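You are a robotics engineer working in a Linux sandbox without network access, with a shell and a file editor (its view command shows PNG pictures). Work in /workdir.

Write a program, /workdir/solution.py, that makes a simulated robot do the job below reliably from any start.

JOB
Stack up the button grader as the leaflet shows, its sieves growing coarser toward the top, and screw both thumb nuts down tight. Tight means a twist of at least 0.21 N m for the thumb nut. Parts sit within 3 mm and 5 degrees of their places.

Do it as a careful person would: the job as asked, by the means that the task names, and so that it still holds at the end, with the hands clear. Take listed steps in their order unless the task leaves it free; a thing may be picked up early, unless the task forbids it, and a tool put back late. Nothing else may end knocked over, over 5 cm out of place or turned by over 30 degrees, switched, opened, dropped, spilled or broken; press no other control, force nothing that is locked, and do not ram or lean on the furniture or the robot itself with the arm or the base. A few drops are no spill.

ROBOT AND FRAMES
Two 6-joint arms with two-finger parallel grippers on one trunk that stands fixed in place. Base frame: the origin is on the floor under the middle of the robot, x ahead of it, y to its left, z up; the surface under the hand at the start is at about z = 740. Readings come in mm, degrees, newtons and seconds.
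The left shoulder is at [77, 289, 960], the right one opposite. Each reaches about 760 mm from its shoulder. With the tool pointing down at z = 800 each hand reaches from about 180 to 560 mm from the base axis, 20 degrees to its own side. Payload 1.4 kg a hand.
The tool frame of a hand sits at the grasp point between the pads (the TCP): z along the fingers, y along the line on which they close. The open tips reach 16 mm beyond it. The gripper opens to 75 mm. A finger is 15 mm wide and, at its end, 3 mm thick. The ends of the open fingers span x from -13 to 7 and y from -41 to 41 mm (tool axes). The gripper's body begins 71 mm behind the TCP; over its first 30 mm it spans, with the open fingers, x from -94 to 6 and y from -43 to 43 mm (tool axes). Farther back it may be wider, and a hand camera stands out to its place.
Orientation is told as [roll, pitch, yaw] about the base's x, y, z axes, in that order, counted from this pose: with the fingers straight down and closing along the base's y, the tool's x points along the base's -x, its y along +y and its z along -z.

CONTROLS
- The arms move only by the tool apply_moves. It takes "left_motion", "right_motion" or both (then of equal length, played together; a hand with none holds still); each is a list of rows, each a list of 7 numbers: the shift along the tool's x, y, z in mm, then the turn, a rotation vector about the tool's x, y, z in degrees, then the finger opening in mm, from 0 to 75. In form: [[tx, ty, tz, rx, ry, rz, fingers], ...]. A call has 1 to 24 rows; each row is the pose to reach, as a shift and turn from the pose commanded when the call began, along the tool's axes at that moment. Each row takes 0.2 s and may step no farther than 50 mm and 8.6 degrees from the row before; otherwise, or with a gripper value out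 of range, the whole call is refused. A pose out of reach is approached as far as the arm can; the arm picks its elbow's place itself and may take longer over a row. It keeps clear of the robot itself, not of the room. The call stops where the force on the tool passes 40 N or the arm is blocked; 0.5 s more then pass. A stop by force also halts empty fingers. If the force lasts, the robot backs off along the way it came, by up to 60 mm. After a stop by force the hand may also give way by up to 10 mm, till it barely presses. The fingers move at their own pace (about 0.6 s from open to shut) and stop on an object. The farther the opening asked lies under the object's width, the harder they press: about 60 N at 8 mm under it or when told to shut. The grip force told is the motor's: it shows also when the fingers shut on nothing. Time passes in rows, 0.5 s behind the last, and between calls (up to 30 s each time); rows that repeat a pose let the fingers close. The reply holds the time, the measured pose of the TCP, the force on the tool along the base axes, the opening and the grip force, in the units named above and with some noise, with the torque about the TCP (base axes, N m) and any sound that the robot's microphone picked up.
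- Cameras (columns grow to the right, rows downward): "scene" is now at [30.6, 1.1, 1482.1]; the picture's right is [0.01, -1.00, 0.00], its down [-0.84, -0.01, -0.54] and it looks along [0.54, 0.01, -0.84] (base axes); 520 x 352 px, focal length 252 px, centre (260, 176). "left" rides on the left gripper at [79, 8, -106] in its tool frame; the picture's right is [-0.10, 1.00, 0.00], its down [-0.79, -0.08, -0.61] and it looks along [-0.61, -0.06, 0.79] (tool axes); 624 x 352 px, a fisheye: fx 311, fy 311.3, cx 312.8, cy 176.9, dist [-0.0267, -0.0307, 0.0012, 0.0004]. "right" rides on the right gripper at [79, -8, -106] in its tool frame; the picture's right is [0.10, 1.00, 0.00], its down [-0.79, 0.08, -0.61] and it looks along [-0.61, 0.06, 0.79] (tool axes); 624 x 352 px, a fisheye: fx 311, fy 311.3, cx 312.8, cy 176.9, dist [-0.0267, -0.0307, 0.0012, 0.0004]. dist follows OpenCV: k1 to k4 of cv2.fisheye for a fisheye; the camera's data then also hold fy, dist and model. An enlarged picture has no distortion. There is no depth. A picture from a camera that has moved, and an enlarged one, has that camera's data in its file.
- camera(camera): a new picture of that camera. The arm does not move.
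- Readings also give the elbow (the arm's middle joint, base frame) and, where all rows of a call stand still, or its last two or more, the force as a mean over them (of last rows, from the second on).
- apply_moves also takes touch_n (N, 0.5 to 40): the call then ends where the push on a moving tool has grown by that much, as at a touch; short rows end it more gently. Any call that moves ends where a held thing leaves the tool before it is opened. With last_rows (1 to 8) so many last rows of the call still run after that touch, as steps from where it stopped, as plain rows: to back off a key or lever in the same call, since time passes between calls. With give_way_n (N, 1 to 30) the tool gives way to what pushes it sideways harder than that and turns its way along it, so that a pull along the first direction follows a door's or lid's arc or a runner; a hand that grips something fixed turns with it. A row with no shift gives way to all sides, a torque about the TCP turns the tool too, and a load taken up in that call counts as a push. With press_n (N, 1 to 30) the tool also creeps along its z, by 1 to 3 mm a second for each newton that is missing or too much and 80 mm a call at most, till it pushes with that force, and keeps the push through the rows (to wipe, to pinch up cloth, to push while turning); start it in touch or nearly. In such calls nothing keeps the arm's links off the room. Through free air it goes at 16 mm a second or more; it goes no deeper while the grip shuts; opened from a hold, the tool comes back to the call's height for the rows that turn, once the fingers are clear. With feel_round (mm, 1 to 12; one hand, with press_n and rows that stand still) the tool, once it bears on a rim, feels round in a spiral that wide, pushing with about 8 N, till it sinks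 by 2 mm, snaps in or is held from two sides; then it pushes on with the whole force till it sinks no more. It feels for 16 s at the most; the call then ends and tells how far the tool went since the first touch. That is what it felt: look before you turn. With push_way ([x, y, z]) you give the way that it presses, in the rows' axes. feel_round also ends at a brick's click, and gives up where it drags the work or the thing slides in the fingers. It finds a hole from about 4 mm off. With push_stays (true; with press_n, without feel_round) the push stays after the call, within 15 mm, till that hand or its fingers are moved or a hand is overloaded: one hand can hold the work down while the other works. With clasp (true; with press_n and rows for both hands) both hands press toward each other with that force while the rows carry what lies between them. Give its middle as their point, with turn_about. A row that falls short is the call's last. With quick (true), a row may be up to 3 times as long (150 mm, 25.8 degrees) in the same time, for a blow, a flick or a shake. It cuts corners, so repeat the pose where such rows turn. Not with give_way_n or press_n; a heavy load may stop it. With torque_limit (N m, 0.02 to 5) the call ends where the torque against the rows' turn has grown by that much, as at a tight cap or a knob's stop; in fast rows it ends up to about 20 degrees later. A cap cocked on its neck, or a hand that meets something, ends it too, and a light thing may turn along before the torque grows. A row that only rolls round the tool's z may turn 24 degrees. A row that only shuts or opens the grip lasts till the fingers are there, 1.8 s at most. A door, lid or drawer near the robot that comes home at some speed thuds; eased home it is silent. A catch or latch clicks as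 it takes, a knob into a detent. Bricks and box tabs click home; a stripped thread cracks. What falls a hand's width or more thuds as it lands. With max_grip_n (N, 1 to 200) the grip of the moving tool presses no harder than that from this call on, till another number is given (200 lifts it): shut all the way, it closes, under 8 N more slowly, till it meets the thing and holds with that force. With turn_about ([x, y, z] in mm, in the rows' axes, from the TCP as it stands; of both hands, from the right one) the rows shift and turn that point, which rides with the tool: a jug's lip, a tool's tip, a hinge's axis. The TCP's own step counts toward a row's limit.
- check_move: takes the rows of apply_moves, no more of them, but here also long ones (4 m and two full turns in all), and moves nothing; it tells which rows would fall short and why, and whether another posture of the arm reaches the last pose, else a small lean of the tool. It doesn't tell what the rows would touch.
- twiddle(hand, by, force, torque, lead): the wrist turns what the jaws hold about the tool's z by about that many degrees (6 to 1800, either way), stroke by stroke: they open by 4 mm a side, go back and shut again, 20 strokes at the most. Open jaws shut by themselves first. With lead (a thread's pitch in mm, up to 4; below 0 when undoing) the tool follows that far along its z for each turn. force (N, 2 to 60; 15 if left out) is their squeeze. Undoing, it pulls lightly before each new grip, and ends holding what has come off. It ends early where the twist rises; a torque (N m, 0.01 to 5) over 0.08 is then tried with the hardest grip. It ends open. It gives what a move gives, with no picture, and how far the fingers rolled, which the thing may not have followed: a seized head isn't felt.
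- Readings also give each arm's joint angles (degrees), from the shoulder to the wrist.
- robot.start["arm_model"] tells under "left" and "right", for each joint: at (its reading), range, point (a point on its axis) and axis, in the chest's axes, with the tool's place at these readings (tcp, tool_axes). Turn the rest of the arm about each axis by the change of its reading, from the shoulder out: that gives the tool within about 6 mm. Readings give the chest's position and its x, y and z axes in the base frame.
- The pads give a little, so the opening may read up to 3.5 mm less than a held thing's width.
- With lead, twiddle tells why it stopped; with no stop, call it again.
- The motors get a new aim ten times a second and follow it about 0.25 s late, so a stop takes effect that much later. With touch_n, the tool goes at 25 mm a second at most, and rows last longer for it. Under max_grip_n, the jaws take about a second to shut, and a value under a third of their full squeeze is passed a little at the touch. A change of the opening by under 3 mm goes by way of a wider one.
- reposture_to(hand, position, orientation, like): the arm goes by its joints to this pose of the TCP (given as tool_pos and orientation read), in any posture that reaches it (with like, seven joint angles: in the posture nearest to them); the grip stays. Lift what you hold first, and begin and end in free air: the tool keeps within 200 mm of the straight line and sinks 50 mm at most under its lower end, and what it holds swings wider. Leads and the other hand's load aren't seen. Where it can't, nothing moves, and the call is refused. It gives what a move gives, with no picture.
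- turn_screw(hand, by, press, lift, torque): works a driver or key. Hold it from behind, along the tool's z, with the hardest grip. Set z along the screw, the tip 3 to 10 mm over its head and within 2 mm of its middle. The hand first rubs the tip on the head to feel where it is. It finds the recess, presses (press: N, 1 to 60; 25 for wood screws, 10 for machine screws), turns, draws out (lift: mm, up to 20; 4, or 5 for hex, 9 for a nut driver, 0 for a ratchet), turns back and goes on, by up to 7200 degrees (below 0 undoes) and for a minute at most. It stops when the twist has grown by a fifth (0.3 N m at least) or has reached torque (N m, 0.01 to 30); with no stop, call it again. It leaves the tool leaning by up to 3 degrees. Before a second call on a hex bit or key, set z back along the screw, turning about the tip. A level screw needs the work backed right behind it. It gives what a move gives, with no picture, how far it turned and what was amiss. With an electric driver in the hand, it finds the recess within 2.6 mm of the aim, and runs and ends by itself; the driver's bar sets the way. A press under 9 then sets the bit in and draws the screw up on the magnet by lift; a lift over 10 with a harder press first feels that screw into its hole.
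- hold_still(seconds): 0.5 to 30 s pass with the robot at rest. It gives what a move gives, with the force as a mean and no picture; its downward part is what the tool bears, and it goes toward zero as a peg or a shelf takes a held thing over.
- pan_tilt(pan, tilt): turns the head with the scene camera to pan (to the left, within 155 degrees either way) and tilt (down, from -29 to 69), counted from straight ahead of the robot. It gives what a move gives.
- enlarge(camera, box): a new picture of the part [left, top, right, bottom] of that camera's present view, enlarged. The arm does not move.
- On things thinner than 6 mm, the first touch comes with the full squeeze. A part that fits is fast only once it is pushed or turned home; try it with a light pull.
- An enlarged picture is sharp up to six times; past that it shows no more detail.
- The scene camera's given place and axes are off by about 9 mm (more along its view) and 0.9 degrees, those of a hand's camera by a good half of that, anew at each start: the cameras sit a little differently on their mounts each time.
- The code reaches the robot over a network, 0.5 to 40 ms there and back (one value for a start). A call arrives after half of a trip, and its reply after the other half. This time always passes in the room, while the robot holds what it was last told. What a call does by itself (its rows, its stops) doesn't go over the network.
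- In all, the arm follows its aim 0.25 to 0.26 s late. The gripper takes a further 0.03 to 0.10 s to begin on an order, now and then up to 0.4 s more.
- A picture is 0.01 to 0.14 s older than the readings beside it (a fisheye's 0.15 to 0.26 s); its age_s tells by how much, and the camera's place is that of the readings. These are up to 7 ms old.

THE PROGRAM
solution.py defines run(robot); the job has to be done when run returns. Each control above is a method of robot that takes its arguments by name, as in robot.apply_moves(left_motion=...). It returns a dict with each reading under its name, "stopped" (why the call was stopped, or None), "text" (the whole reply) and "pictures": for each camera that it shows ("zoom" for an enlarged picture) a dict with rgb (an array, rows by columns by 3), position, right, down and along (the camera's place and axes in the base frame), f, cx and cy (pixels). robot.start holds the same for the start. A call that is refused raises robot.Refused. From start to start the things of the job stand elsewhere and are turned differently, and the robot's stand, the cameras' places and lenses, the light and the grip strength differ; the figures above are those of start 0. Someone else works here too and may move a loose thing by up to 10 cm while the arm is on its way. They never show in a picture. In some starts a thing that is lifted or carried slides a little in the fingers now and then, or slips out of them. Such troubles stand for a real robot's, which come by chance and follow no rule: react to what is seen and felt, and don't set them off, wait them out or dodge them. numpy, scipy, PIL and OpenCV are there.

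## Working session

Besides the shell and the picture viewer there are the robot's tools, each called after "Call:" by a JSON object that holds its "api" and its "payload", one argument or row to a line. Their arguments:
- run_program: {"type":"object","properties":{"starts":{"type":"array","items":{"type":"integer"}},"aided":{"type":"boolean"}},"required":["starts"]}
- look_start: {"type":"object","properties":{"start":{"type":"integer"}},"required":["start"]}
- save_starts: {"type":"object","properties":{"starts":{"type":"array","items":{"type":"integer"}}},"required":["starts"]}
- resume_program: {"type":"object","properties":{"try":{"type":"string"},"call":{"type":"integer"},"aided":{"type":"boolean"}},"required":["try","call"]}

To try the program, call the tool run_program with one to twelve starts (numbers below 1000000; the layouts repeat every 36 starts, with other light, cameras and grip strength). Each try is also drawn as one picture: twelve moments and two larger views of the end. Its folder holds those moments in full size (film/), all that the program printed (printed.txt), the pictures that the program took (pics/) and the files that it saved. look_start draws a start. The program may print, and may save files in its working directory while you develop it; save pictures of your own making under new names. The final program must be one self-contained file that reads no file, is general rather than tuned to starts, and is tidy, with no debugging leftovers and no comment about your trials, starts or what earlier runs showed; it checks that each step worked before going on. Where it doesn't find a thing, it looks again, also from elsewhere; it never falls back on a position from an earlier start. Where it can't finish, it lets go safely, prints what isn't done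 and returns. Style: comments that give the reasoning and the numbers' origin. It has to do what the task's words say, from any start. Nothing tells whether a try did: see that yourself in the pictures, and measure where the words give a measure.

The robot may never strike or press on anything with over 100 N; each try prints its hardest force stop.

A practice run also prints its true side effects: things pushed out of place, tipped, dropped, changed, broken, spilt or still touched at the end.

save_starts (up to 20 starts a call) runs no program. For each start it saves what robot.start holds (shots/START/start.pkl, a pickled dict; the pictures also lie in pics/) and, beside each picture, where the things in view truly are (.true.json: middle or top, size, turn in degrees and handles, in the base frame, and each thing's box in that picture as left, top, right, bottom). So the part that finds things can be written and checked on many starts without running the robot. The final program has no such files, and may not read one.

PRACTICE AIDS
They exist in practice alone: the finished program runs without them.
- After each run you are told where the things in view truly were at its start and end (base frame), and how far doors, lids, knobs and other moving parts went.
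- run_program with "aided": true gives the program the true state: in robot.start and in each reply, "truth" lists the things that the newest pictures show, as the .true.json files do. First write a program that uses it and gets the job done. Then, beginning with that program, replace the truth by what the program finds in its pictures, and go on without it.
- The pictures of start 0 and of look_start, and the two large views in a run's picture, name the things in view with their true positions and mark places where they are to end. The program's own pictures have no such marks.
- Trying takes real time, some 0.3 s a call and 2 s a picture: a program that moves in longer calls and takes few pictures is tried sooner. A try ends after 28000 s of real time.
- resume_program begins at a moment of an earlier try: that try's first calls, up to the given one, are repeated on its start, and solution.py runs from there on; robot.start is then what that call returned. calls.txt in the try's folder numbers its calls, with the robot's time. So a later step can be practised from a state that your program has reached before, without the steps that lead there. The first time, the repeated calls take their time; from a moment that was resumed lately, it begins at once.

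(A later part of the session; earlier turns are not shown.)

```bash
cd /workdir; ls; ls dev dev/src; wc -l dev/src/*.py; cat dev/build.sh
```

```text
__pycache__
dev
dist.py
pics
runs
shots
snaps
solution.py
start0
dev:
baseedge.py
bed.py
begin.py
bench.py
bench2.py
bench3.py
bodyfit.py
build.sh
cal1.pkl
cal1.py
cal2.py
cal3.py
calls.py
chk_settle.py
ck.py
col0.py
col1.py
core.py
drives.py
e1.py
e2.py
e3.py
e4.py
e5.py
e6.py
e7.py
e8.py
edit1.py
edit10.py
edit2.py
edit3.py
edit4.py
edit5.py
edit6.py
edit7.py
edit8.py
edit9.py
efit.py
efit2.py
elb.py
elb2.py
fing1.py
fing2.pkl
fing2.py
fit0.py
fit1.py
fits.py
geo.py
geo2.py
geo3.py
harness.py
harness_old.py
ikfit.py
ikfit2.py
ikres.py
kin0.py
land.py
lay.py
layouts.pkl
lays.py
lays2.py
lays3.py
lays4.py
leadfit.py
leads.py
lib0.py
mk.sh
mk_surveys.py
mont.py
mv.py
negp.py
nutfit.py
offs.py
phases.py
play.py
plot_t.py
replay.py
resume.sh
rodw.py
routes.py
scores.py
scores2.py
scores3.py
scores4.py
shapes1.py
shear.py
shear2.py
show.py
snap.py
snap2.py
sol023.py
sol027.py
sol028.py
sol030.py
sol031.py
sol032.py
sol033.py
sol034.py
sol036.py
sol038.py
solA.py
solB.py
solnew.py
src
src027
src028
src030
src032
src033
src033dev
src034
src036
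src038
stiff.py
t_bar.py
t_cal.py
t_eye.py
t_fall.py
t_find.py
t_fore.py
t_fore2.py
t_lid.py
t_lie.py
t_re.py
t_regain.py
t_rods.py
t_routes.py
t_settle.py
t_survey.py
t_survey1.py
th.pkl
tones.pkl
top.py
tr.py
v.sh
x_body.py
x_cam.py
x_drop.py
x_ik.py
x_nut.py
x_nut2.py
x_nut3.py
x_rec.py
x_sits.py
x_stop.py
x_true.py

dev/src:
10_geometry.py
20_belief.py
30_eyes.py
40_arm.py
45_room.py
47_plan.py
50_job.py
   328 dev/src/10_geometry.py
    76 dev/src/20_belief.py
   541 dev/src/30_eyes.py
   380 dev/src/40_arm.py
   260 dev/src/45_room.py
   140 dev/src/47_plan.py
   634 dev/src/50_job.py
  2359 total
#!/bin/sh
cd /workdir; cat dev/src/*.py > dev/core.py
if [ "$1" = final ]; then cp dev/core.py solution.py; else cat dev/core.py dev/harness.py $1 > solution.py; fi
python3 -c "import ast;ast.parse(open('/workdir/solution.py').read())" && wc -l solution.py
```

```bash
cd /workdir; cat dev/src/50_job.py
```

```text
# ----------------------------------------------------------------------------------- the job

# Poses that turn every joint both ways over the work, to learn an arm's errors from:
# (x, y and heading toward the arm's own side, pitch, finger opening).
VIEWS = ((330, 200, -5, 0, 75), (390, 90, -65, 12, 40), (400, 200, 15, 20, 15),
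         (300, 110, -35, 0, 55))
LOOKOUTS = ((510, 230, -50, 22, 75), (330, 220, -70, 0, 75), (400, 300, 10, 0, 75))
SEATED = 1.9    # a part caught on a rim or a rod's tip stands at least 2.4 mm too high
# Under a push the soft wrist slides a caught part ahead by half the overshoot. To find the hole,
# the part is drawn back across it, and then round it: (ahead, aside).
WIGGLE = ([(ahead, 0) for ahead in (1.5, 3, 1.5, 0, -1.5, -3, -4.5, -6, -7, -5, -3)]
          + [(-1 - 2 * math.cos(a), 2 * math.sin(a)) for a in np.radians(range(36, 361, 36))]
          + [(-1, 0)])
# Tight is 0.21 N m, and a reading of the twist scatters by 0.07. With three times the scatter to
# spare, this is what one reading has to show, or the mean of three.
TWIST, MEAN_TWIST = 0.44, 0.33


class Seating:
    """A hand with a part over its seat. Offsets are (ahead, aside, up) as the hand faces."""

    def __init__(self, arm, part, base, seat):
        self.arm, self.part, self.base, self.seat = arm, part, base, seat

    def goal(self, *offset):
        hold = inverse(self.part.pose()) @ self.arm.pose()
        return self.base.pose() @ self.seat @ pose(offset) @ hold

    def miss(self):
        return (inverse(self.base.pose() @ self.seat) @ self.part.pose())[:3, 3]

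    def ease(self, aside, up):
        """Lower the part to some height over its seat; tells whether it got there."""
        self.arm.sink(self.goal(-0.5, aside, up), max(self.miss()[2] - up - 2, 1), free=False)
        if self.miss()[2] > up + 2.6:
            self.arm.drive([self.goal(x, aside + y, up - 1) for x, y in WIGGLE], free=False)
        return self.miss()[2] < up + 1.5 + SEATED

    def lower(self, aside):
        """Home by 10 mm at a time, so that a part that has caught is never pushed hard."""
        entry = self.part.shape.handling.entry
        steps = np.linspace(-1.5, entry - 5, math.ceil((entry - 3.5) / 10) + 1)[::-1]
        return all(self.ease(aside * (up == steps[0]), up) for up in steps)


class Wrench:
    """A hand at a nut that is on its rod. It turns the nut by swinging about the rod."""

    def __init__(self, nut, grip, ends):
        self.nut, self.grip, self.arm = nut, grip, grip.arm
        self.heading, (self.low, self.high) = grip.heading, ends

    def goal(self, heading):
        return faced(self.nut.pose(), [heading])[0] @ self.grip.hold

    def swing(self, heading, free=True):
        way = np.linspace(self.heading, heading, int(abs(heading - self.heading) / 7) + 2)[1:]
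        self.arm.drive([self.goal(step) for step in way], free=free)
        self.heading = heading

    def stroke(self, angle, step, squeeze):
        """Grip and turn clockwise, which is down the thread; yields the moments read on the way."""
        self.swing(self.high)
        self.arm.take(self.nut.name, NUT.handling.width, squeeze)
        count = math.ceil(angle / step)
        for _ in range(count):
            self.nut.value = raised(self.nut.value, -THREAD * angle / count / 360)
            self.swing(self.heading - angle / count, free=False)
            yield self.arm.reply[self.arm.name + '_moment'][2]

    def let_go(self):
        self.arm.grip(NUT.handling.width + NUT.handling.play)

    def leave(self):
        self.swing(self.grip.heading)
        self.arm.leave()


class Job:
    def __init__(self, robot):
        self.robot, self.belief = robot, Belief()
        self.base = Part(self.belief, 'base', BASE)
        self.stack = [Part(self.belief, *entry) for entry in STACK]
        self.parts = [self.base, *self.stack]
        self.tiers, self.nuts = self.stack[:6], self.stack[-2:]
        self.arms = [Arm(robot, self.belief, name) for name in ('left', 'right')]
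        self.eyes, self.room = Eyes(robot, self.belief, self.parts), Room(self.parts, self.arms)
        self.eyes.grippers = [arm.hand for arm in self.arms]
        self.planner = Planner(self.room)
        self.idle = [[], []]        # the moments read while each nut spun freely
        self.scene, self.aim, self.tight = None, None, []

    # ---- looking

    def begin(self):
        for arm in self.arms:
            arm.park()
        self.robot.pan_tilt(pan=0, tilt=60)
        picture = self.robot.camera(camera='scene')['pictures']['scene']
        self.scene = Camera(self.belief, 'scene', picture, None, camera_pose(picture),
                            [6, 6, 10, 0.7, 0.7, 0.7])
        self.survey()
        self.room.map(self.eyes)

    def search(self, sights):
        """Large parts first, and the lid before the pan, which it could be taken for."""
        for part in sorted(self.parts, key=lambda p: (p.shape is not LID, -p.shape.radius)):
            if not part.known:
                self.eyes.find(part, sights)

    def survey(self):
        """With the arms out of the way, look over the table for the parts that are not known."""
        for arm in self.arms:
            self.park(arm)
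        tile = np.array(list(itertools.product((-170, 170), (-200, 200), [TABLE])))
        sights = [self.eyes.shoot(self.scene, tile + [x, y, 0])
                  for x in (340, 620) for y in (0, -330, 330)]
        if self.eyes.table is None:
            self.eyes.map_table(sights)
        self.search(sights)

    def peer(self, arm, x, y, heading, pitch, opening):
        """A wide hand picture from above the rods."""
        arm.opening = opening
        self.travel(arm, pose([x, arm.side * y, 960], aimed(arm.side * heading, pitch)))
        arm.call('hold_still', seconds=0.5)
        corners = carry(arm.camera.pose(), [(-0.62, -0.62, 1), (0.62, 0.62, 1)])
        return self.eyes.shoot(arm.camera, corners)

    def locate(self, *parts):
        """Look for whatever is not known; the base and these parts have to be found.

        What the grader hides from the head, a free hand may see from the side.
        """
        def missing():
            return [part.name for part in (self.base, *parts) if not part.known]

        if not all(part.known for part in self.parts):
            self.survey()
        for arm, view in itertools.product(self.arms, LOOKOUTS):
            if missing() and not arm.held:
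                self.search([self.peer(arm, *view)])
        lost = missing()
        if lost:        # it may have been taken for another part, so all are sought anew next time
            for part in self.stack:
                part.known &= part.parent is not None
            raise Trouble(f'the {lost[0]} is not to be found')

    def calibrate(self, arm):
        for view in VIEWS:
            sight, saved = self.peer(arm, *view), self.belief.save()
            if self.eyes.absorb(sight, [arm.hand])[arm.hand] < GOOD_FIT:
                self.belief.restore(saved)
            self.eyes.study(sight, calibrated=False)

    def look(self, arm, *parts):
        """A hand picture of some parts; it lags, so the arm rests first."""
        if 'leant on' in arm.call('hold_still', seconds=0.5)['text']:
            raise Trouble(f'the {arm.name} arm leans on something')
        if arm.held and not arm.spans(arm.held.shape.handling.width):
            raise Trouble(f'the {arm.held.name} has left the fingers')
        return self.eyes.study(self.eyes.shoot(arm.camera, self.eyes.around(parts, 20)), parts)

    def look_at_grader(self, arm, *parts):
        """Before a hand goes in among the rods: is the grader, if in view, still where it was?"""
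        found = self.look(arm, self.base, *parts)
        fits = [found[part] for part in found if part is self.base or part.seated]
        self.base.known = found.get(self.base) or sum(fits) >= len(fits) / 2
        if not self.base.known:
            raise Trouble('the base is not where it was seen')

    # ---- moving

    def travel(self, arm, goal):
        """Only one arm is ever over the table."""
        if goal is not arm.berth:
            self.park(self.arms[arm is self.arms[0]])
        arm.drive(self.room.route(arm, goal))

    def park(self, arm):
        if not arm.parked:
            self.travel(arm, arm.berth)
            arm.park()

    def come(self, grip, goal):
        """Go to where the way down to a goal begins, and note it as the way out again."""
        top, self.aim = backed(goal, grip.rise, grip.slant), (grip.arm, goal)
        self.travel(grip.arm, top)
        grip.arm.way_out = top

    # ---- taking and leaving parts

    def pick(self, part, grip):
        arm, handling = grip.arm, part.shape.handling

        def grasp(height=0):
            place = part.pose()
            turned = grip.heading - yaw_of(place)
            turned = 180 * round(turned / 180) if part.shape.faces else turned
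            return backed(place @ spin(turned) @ grip.hold, height, grip.slant)

        arm.opening = opening_for(handling, grip.hold)
        self.come(grip, grasp())
        for height in (min(50, grip.rise), 24):
            arm.go(grasp(height))
            if not self.look(arm, part).get(part):
                self.eyes.dismiss(part)
                raise Trouble(f'the {part.name} is not where it was seen')
        arm.land(grasp(), 20, 2.0)
        arm.take(part.name, handling.width, handling.squeeze)
        # The pads square the part up across the fingers; along them it stays as it stood.
        slip = (inverse(grasp()) @ arm.pose())[:3, 3] * [1, 0, 1]
        part.put(arm.hand, inverse(grip.hold @ pose(slip)),
                 [1.5 if handling.aside else 0.7, 0.5, 0.7, 1.5, 1.5, 1.5])
        arm.held = part
        arm.leave()
        self.look(arm, part)

    def leaving(self, arm, place):
        """The best way to leave the held part at a place."""
        hold = inverse(arm.held.value)
        return self.room.best_end(arm, arm.held, eased(hold) if on_table(place) else hold, place)

    def release(self, arm, parent, value, sigma):
        """Open, and look whether the part stays put; gives whether it was seen."""
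        part, arm.held = arm.held, None
        part.put(parent, value, sigma)
        arm.grip(part.shape.handling.width + part.shape.handling.play)
        arm.go(raised(arm.pose(), 24), 10, free=False)
        seen = self.look(arm, part).get(part)
        arm.leave()
        return seen

    def set_down(self, arm, place):
        """Leave the held part on the table."""
        part, grip = arm.held, self.leaving(arm, place)
        if grip.arm is None:
            raise Trouble(f'the {part.name} cannot be set down as it is held')
        place = faced(place, [grip.heading])[0]
        self.come(grip, place @ grip.hold)
        arm.go(raised(place @ grip.hold, 28))
        self.look(arm, part)
        arm.sink(raised(place, -1) @ eased(inverse(part.value)), 24, free=False)
        part.known = self.release(arm, None, levelled(part.pose()), sliding(1.5, 1.5))

    def put_aside(self, arm):
        """Leave the held part wherever it is best taken again."""
        place = self.planner.relay(arm.held, [self.base.pose()],
                                   lambda place: self.leaving(arm, place))[1]
        if place is None:
            raise Trouble(f'there is no room to put the {arm.held.name} down')
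        self.set_down(arm, place)

    def relay(self, part, sites, cost=np.inf):
        """Move a part off the base's sites, if it can then be seated for well under this cost."""
        grip, place, later = self.planner.relay(
            part, sites, lambda place: self.room.best_grip(part, [part.pose(), place], rough=True))
        if max(later + 1.5, grip.cost) < cost:
            self.pick(part, grip)
            self.set_down(grip.arm, place)
            self.locate(part)

    def inspect(self, part):
        """From above a nut looks much the same whichever way it lies; from the side it does not."""
        part.shape = part.shape.upright
        hold = hold_pose(part.shape.handling, 41)
        grip = cheapest(self.room.best_end(arm, part, hold, part.pose()) for arm in self.arms)
        grip = grip if grip.arm else self.room.best_grip(part, [part.pose()], rough=True)
        if grip.arm is None:
            self.eyes.dismiss(part)
            raise Trouble(f'no hand can reach the {part.name}')
        arm, goal = grip.arm, faced(part.pose(), [grip.heading])[0] @ grip.hold
        arm.opening = opening_for(part.shape.handling, grip.hold)
        self.come(grip, goal)
        arm.go(raised(goal, 30))
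        arm.call('hold_still', seconds=0.5)
        sight = self.eyes.shoot(arm.camera, self.eyes.around([part], 20))
        self.eyes.settle(part, [(part.pose(), sight)])
        arm.leave()
        if not part.known:
            self.eyes.dismiss(part)
            raise Trouble(f'the {part.name} is not where it was seen')

    def stand_up(self, part):
        """Find a part and, if it has fallen over, turn it up by a quarter turn at a time."""
        for _ in range(6):
            self.locate(part)
            if part.maybe_fallen:
                self.inspect(part)
            part.maybe_fallen = isinstance(part.shape, Fallen)
            if not part.maybe_fallen:
                return
            grip, fallen = self.planner.fitting(part, part.pose())[0], part.shape
            if grip.cost > AWKWARD:
                self.relay(part, [self.base.pose()], grip.cost)
                grip = self.planner.fitting(part, part.pose())[0]
            if grip.arm and part.shape is fallen:
                self.pick(part, grip)
                part.shape = fallen.upper
                part.put(grip.arm.hand, part.value @ fallen.lie @ inverse(fallen.upper.lie), SLIDE)
                self.put_aside(grip.arm)
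        raise Trouble(f'the {part.name} cannot be stood up')

    def look_at_stack(self, arm, *parts):
        """After a touch: each tier has play in the one below, so they may all have shifted."""
        for tier in self.tiers:
            if tier.seated:
                tier.loosen(sliding(0.7, 0), keep=0.7)
        return self.look(arm, *parts)

    def enter(self, seating, below):
        """Line the held part up by two looks and lower it; if it catches, try a little aside."""
        arm, part, entry = seating.arm, seating.part, seating.part.shape.handling.entry
        for aside in (0, 0, 1.5, -1.5):
            arm.go(seating.goal(0, 0, entry + 20))
            self.look(arm, part, below)
            arm.land(seating.goal(0, aside, entry + 6), 12, 1.3)
            self.look(arm, part, below)
            lowered = seating.lower(aside)
            self.look_at_stack(arm, part, below)
            if lowered and seating.miss()[2] < SEATED:
                return
        raise Trouble(f'the {part.name} does not go into its seat')

    def straighten(self, seating, below):
        """Pressing a tier home shears the stack by the play of all its joints, up to 4 mm.

        So the tier is eased off its seat again, and with it the stack is drawn back upright.
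        Each pull scatters by a millimetre or two, and 3 mm are allowed.
        """
        aim = np.zeros(2)
        for within in (1.2, 1.2, 1.3, 1.5, 1.7, 2, 2):
            if length(seating.miss()[:2]) > within:
                aim -= seating.miss()[:2] / 2
                seating.arm.go(seating.goal(*aim, 0.7), free=False)
                self.look_at_stack(seating.arm, seating.part, below)

    def set_in(self, arm, seat):
        """Bring the held part over its seat on the base, set it in and leave it there."""
        part, grip = arm.held, self.leaving(arm, self.base.pose() @ seat)
        if grip.arm is None:
            raise Trouble(f'the {part.name} cannot be seated as it is held')
        seat = seat @ spin(grip.heading - yaw_of(self.base.pose() @ seat))
        seating = Seating(arm, part, self.base, seat)
        below = max((other for other in self.stack if other.seated), default=self.base,
                    key=lambda other: other.level - length(other.value[:2, 3] - seat[:2, 3]))
        self.come(grip, seating.goal(0, 0, 0))
        self.look_at_grader(arm, part)
        self.enter(seating, below)
        if part in self.tiers:
            self.straighten(seating, below)
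            if seating.miss()[2] > 5:       # that has drawn its 7 mm spigot nearly out again
                self.enter(seating, below)
        play = [1, 1, 0] if part in self.tiers else 0       # the rods centre all other parts
        seen = self.release(arm, self.base, seat @ pose(play * seating.miss()),
                            [0.6, 0.6, 1.0, 1.2, 1.2, 0.5])
        miss = seating.miss()
        # A nut is fast on its thread by now; whether it comes down is watched later on.
        if seen and part.shape is not NUT and (miss[2] > SEATED + 0.5 or length(miss[:2]) > 2.5):
            raise Trouble(f'the {part.name} does not sit right')
        part.put(self.base, seat @ pose(play * miss),
                 [0.4, 0.4, 0.4 if part.shape is NUT else 0.1, 0.1, 0.1, 0.3])
        part.seated = True

    def sits(self, part):
        """A part that has been lost sight of may be in its seat; if it is, it counts as seated."""
        self.locate()
        before, saved = dict(vars(part)), self.belief.save()
        part.shape, part.known, part.seated = part.shape.upright, True, True
        for seat in self.planner.free_seats(part):
            part.put(self.base, seat, sliding(0.7, 0.3))
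            sight = self.eyes.shoot(self.scene, self.eyes.around([part], 20))
            self.eyes.study(sight)
            if self.eyes.outlines(sight, [part])[0].score() >= FIRM_FIT:
                return True
            self.belief.restore(saved)
        vars(part).update(before)
        return False

    def fit(self, part):
        """Bring a part to its seat from wherever it is."""
        if not part.known and self.sits(part):
            return None
        self.stand_up(part)
        holder = next((arm for arm in self.arms if arm.held is part), None)
        if holder:
            seat = min(self.planner.free_seats(part),
                       key=lambda seat: self.leaving(holder, self.base.pose() @ seat).cost)
            return self.set_in(holder, seat)
        grip, seat = self.planner.fitting(part, part.pose())
        if grip.cost > 2 * AWKWARD:
            self.relay(part, [self.base.pose()], grip.cost)
            grip, seat = self.planner.fitting(part, part.pose())
        if grip.arm is None:
            self.eyes.dismiss(part)
            raise Trouble(f'no hand can bring the {part.name} to its seat')
        self.pick(part, grip)
        self.set_in(grip.arm, seat)

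    # ---- making room

    def drag(self, rod, step):
        """Slide the bare base over the table by a rod."""
        grip, handling = self.planner.rod_grip(rod, step), BASE.handling
        if grip.arm is None:
            raise Trouble('no hand can take the base by its rod')
        arm = grip.arm

        def grasp(height=0):
            foot = faced(self.base.pose() @ pose([rod, 0, 0]), [grip.heading])[0]
            return backed(foot @ grip.hold, height, grip.slant)

        arm.opening = handling.width + handling.play
        self.come(grip, grasp())
        self.look_at_grader(arm)
        arm.go(grasp(30))
        self.look(arm, self.base)
        arm.land(grasp(), 24, 2.5)
        arm.take('rod', handling.width, handling.squeeze)
        start, self.base.known = arm.pose(), False
        # The base takes some 5 N to slide, and the arm would trail by 15 mm for that.
        arm.drive([shifted(start, share * step) for share in np.linspace(0, 1, 24)],
                  force=5 * unit(step), free=False)
        arm.go(arm.pose(), free=False)
        arm.way_out = backed(arm.pose(), grip.rise, grip.slant)
        arm.grip(handling.width + handling.play)
        arm.leave()

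    def prepare(self, drags=2):
        """While the base is still bare, mend all that would be out of reach later on."""
        for part in self.stack:
            self.stand_up(part)
        drag = self.planner.best_drag() if drags else None
        sites = [self.base.pose(), *(drag[2] if drag else [])]
        for part in self.planner.in_the_way(sites) if drag else []:
            self.relay(part, sites)
        for part in self.stack:
            with self.planner.rehearsal(sites[-1], part):
                cost = self.planner.fitting(part, part.pose())[0].cost
            if cost > AWKWARD:
                self.relay(part, sites, cost)
        if drag:
            self.drag(*drag[:2])
            self.prepare(drags - 1)

    # ---- the nuts

    def clearance(self, nut):
        """How far a nut still stands above its collar."""
        collar = min((part for part in self.stack if part.shape is COLLAR),
                     key=lambda part: length(part.value[:3, 3] - nut.value[:3, 3]))
        return nut.value[2, 3] - collar.value[2, 3] - COLLAR.height

    def watch(self, wrench):
        """The strokes may have nudged the base, and the pads may have slipped on the nut."""
        self.base.loosen(sliding(0.4, 0.25))
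        wrench.nut.loosen([0, 0, 0.12, 0, 0, 0])
        self.look(wrench.arm, wrench.nut)

    def reach(self, nut):
        """Bring an open hand round a nut that is on its rod."""
        self.locate()
        grip, ends = self.room.best_sweep(nut.pose())
        if grip.arm is None:
            raise Trouble('no hand can turn a thumb nut where it is')
        wrench = Wrench(nut, grip, ends)
        grip.arm.opening = NUT.handling.width + NUT.handling.play
        self.come(grip, wrench.goal(grip.heading))
        self.look_at_grader(grip.arm, nut)
        grip.arm.sink(wrench.goal(grip.heading), 24)
        self.watch(wrench)
        return wrench

    def run_down(self, nut):
        """Spin a nut down till it is half a millimetre above its collar, and no farther.

        The rods stand outside the lid's rim, so a nut that is tightened alone tips the bar over
        that rim and lifts its other end seven times as far.
        """
        wrench, turned = self.reach(nut), 0
        for _ in range(90):
            angle = min(wrench.high - wrench.low, (self.clearance(nut) - 0.5) / THREAD * 360)
            if angle < 15:
                return wrench.leave()
            self.idle[self.nuts.index(nut)] += wrench.stroke(angle, 50, 20)
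            wrench.let_go()
            turned += angle
            if turned > 280:
                wrench.swing(wrench.grip.heading)
                self.watch(wrench)
                turned = 0
        raise Trouble('a thumb nut does not come down its thread')

    def true_up(self):
        """The work on the nuts jogs the tiers, which may leave the stack leaning in its play.

        While the bar is still loose, the lid can be drawn back by its knob, and the sieves follow.
        The top one strays most: the bar keeps the lid within 2.5 mm, and the others lie lower.
        """
        self.locate()
        sieve, lid, bar = self.stack[4:7]
        grip = self.room.best_pinch(lid)
        if grip.arm is None:
            return print('No hand can reach the knob to set the stack upright.')
        arm, seat = grip.arm, pose([0, 0, sieve.level]) @ spin(yaw_of(sieve.value))
        seating = Seating(arm, sieve, self.base, seat)

        def grasp(height=0):
            return raised(faced(lid.pose(), [grip.heading])[0] @ grip.hold, height)

        arm.opening = KNOB.width + KNOB.play
        self.come(grip, grasp())
        self.look_at_grader(arm)
        for height in (45, 24):
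            arm.go(grasp(height))
            self.look_at_stack(arm, sieve, lid)
        if length(seating.miss()[:2]) > 1.4:    # these looks may be off by a millimetre
            arm.land(grasp(), 20, 2.0)
            arm.take('knob', KNOB.width, KNOB.squeeze)
            self.look_at_stack(arm, sieve, lid)
            self.straighten(seating, lid)
            bar.loosen(sliding(0.5, 0.3))       # it has come along as far as its holes let it
            arm.go(arm.pose(), free=False)
            arm.grip(KNOB.width + KNOB.play)
        arm.leave()

    def wring(self, wrench, swing):
        """One firm stroke in small steps, which ends as soon as the nut is tight.

        What the arm read while it spun the nut freely is its own friction, and does not count.
        """
        idle, twists = max(0.1, np.median(self.idle[self.nuts.index(wrench.nut)] or [0])), []
        for moment in wrench.stroke(swing, 8, 45):
            twists.append(moment - idle)
            if twists[-1] >= TWIST or sum(twists[-3:]) >= 3 * MEAN_TWIST:
                self.tight.append(wrench.nut)
                break
        wrench.arm.go(wrench.arm.pose(), free=False)    # the wrist has wound up by some degrees
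        wrench.let_go()

    def tighten(self):
        """Turn the nuts by turns, a third of a turn at a time, till both are tight.

        Tightening one nut only ever adds to the load on the other.
        """
        for nut in self.nuts * 8:
            if nut not in self.tight:
                wrench = self.reach(nut)
                swing = min(wrench.high - wrench.low, 120)
                for _ in range(round(120 / swing)):
                    if nut not in self.tight:
                        self.wring(wrench, swing)
                wrench.leave()
        if len(self.tight) < 2:
            raise Trouble('a thumb nut does not get tight')

    # ---- the whole

    def recover(self, keep):
        """After a mishap: get the hands free, and unless told to keep it, put down any load."""
        for arm in self.arms:
            part = arm.held
            if part and not arm.spans(part.shape.handling.width):
                arm.held, part.known = None, False
                part.put(None, levelled(part.pose()), np.zeros(6))
            if not arm.held and arm.opening == 0:
                arm.grip(min(75, max(arm.width, 15) + 14))
            arm.leave()
            if arm.held and (part.maybe_fallen or not keep):
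                self.locate()
                self.put_aside(arm)

    def persist(self, step, *arguments):
        """Do a step, and after a mishap do it again from whatever state that has left.

        If mishaps go on, the part is taken anew, and the base is measured anew.
        """
        self.room.shunned = []
        for attempt in range(7):
            try:
                if attempt:
                    self.recover(keep=attempt % 2)
                if attempt in (2, 5):
                    self.base.known = False
                return step(*arguments)
            except (Trouble, self.robot.Refused) as mishap:
                print(f'Mishap: {mishap}.')
                self.room.shunned += [self.aim] if self.aim else []
        raise Trouble('the same step has failed seven times')

    def do(self):
        self.persist(self.begin)
        for arm in self.arms:
            self.persist(self.calibrate, arm)
        self.persist(self.prepare)
        for part in self.stack:
            self.persist(self.fit, part)
            if part.shape is NUT:
                self.persist(self.run_down, part)
        self.persist(self.true_up)
        self.persist(self.tighten)

    def withdraw(self):
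        """Whatever has happened, leave nothing in the hands and the hands beside the table."""
        for _ in range(3):
            with suppress(Trouble, self.robot.Refused):
                self.recover(keep=False)
                for arm in self.arms:
                    self.park(arm)
                return

    def undone(self):
        """What is not done, with a last look from the head at whether the stack stands."""
        faults = [f'the {part.name} is not in place' for part in self.stack if not part.seated]
        faults += ['a thumb nut is not tight' for nut in self.nuts if nut not in self.tight]
        if not faults:
            found = self.eyes.study(self.eyes.shoot(self.scene, self.eyes.around([self.base], 10)))
            if sum(found.values()) < len(found) / 2:
                faults.append('the grader does not look as it should')
        return faults


def run(robot):
    job = Job(robot)
    try:
        job.do()
    except Trouble as trouble:
        print(f'Giving up: {trouble}.')
    finally:
        job.withdraw()
    faults = job.undone()
    print(f"Not done: {'; '.join(faults)}." if faults else 'The grader is stacked up and tight.')
```

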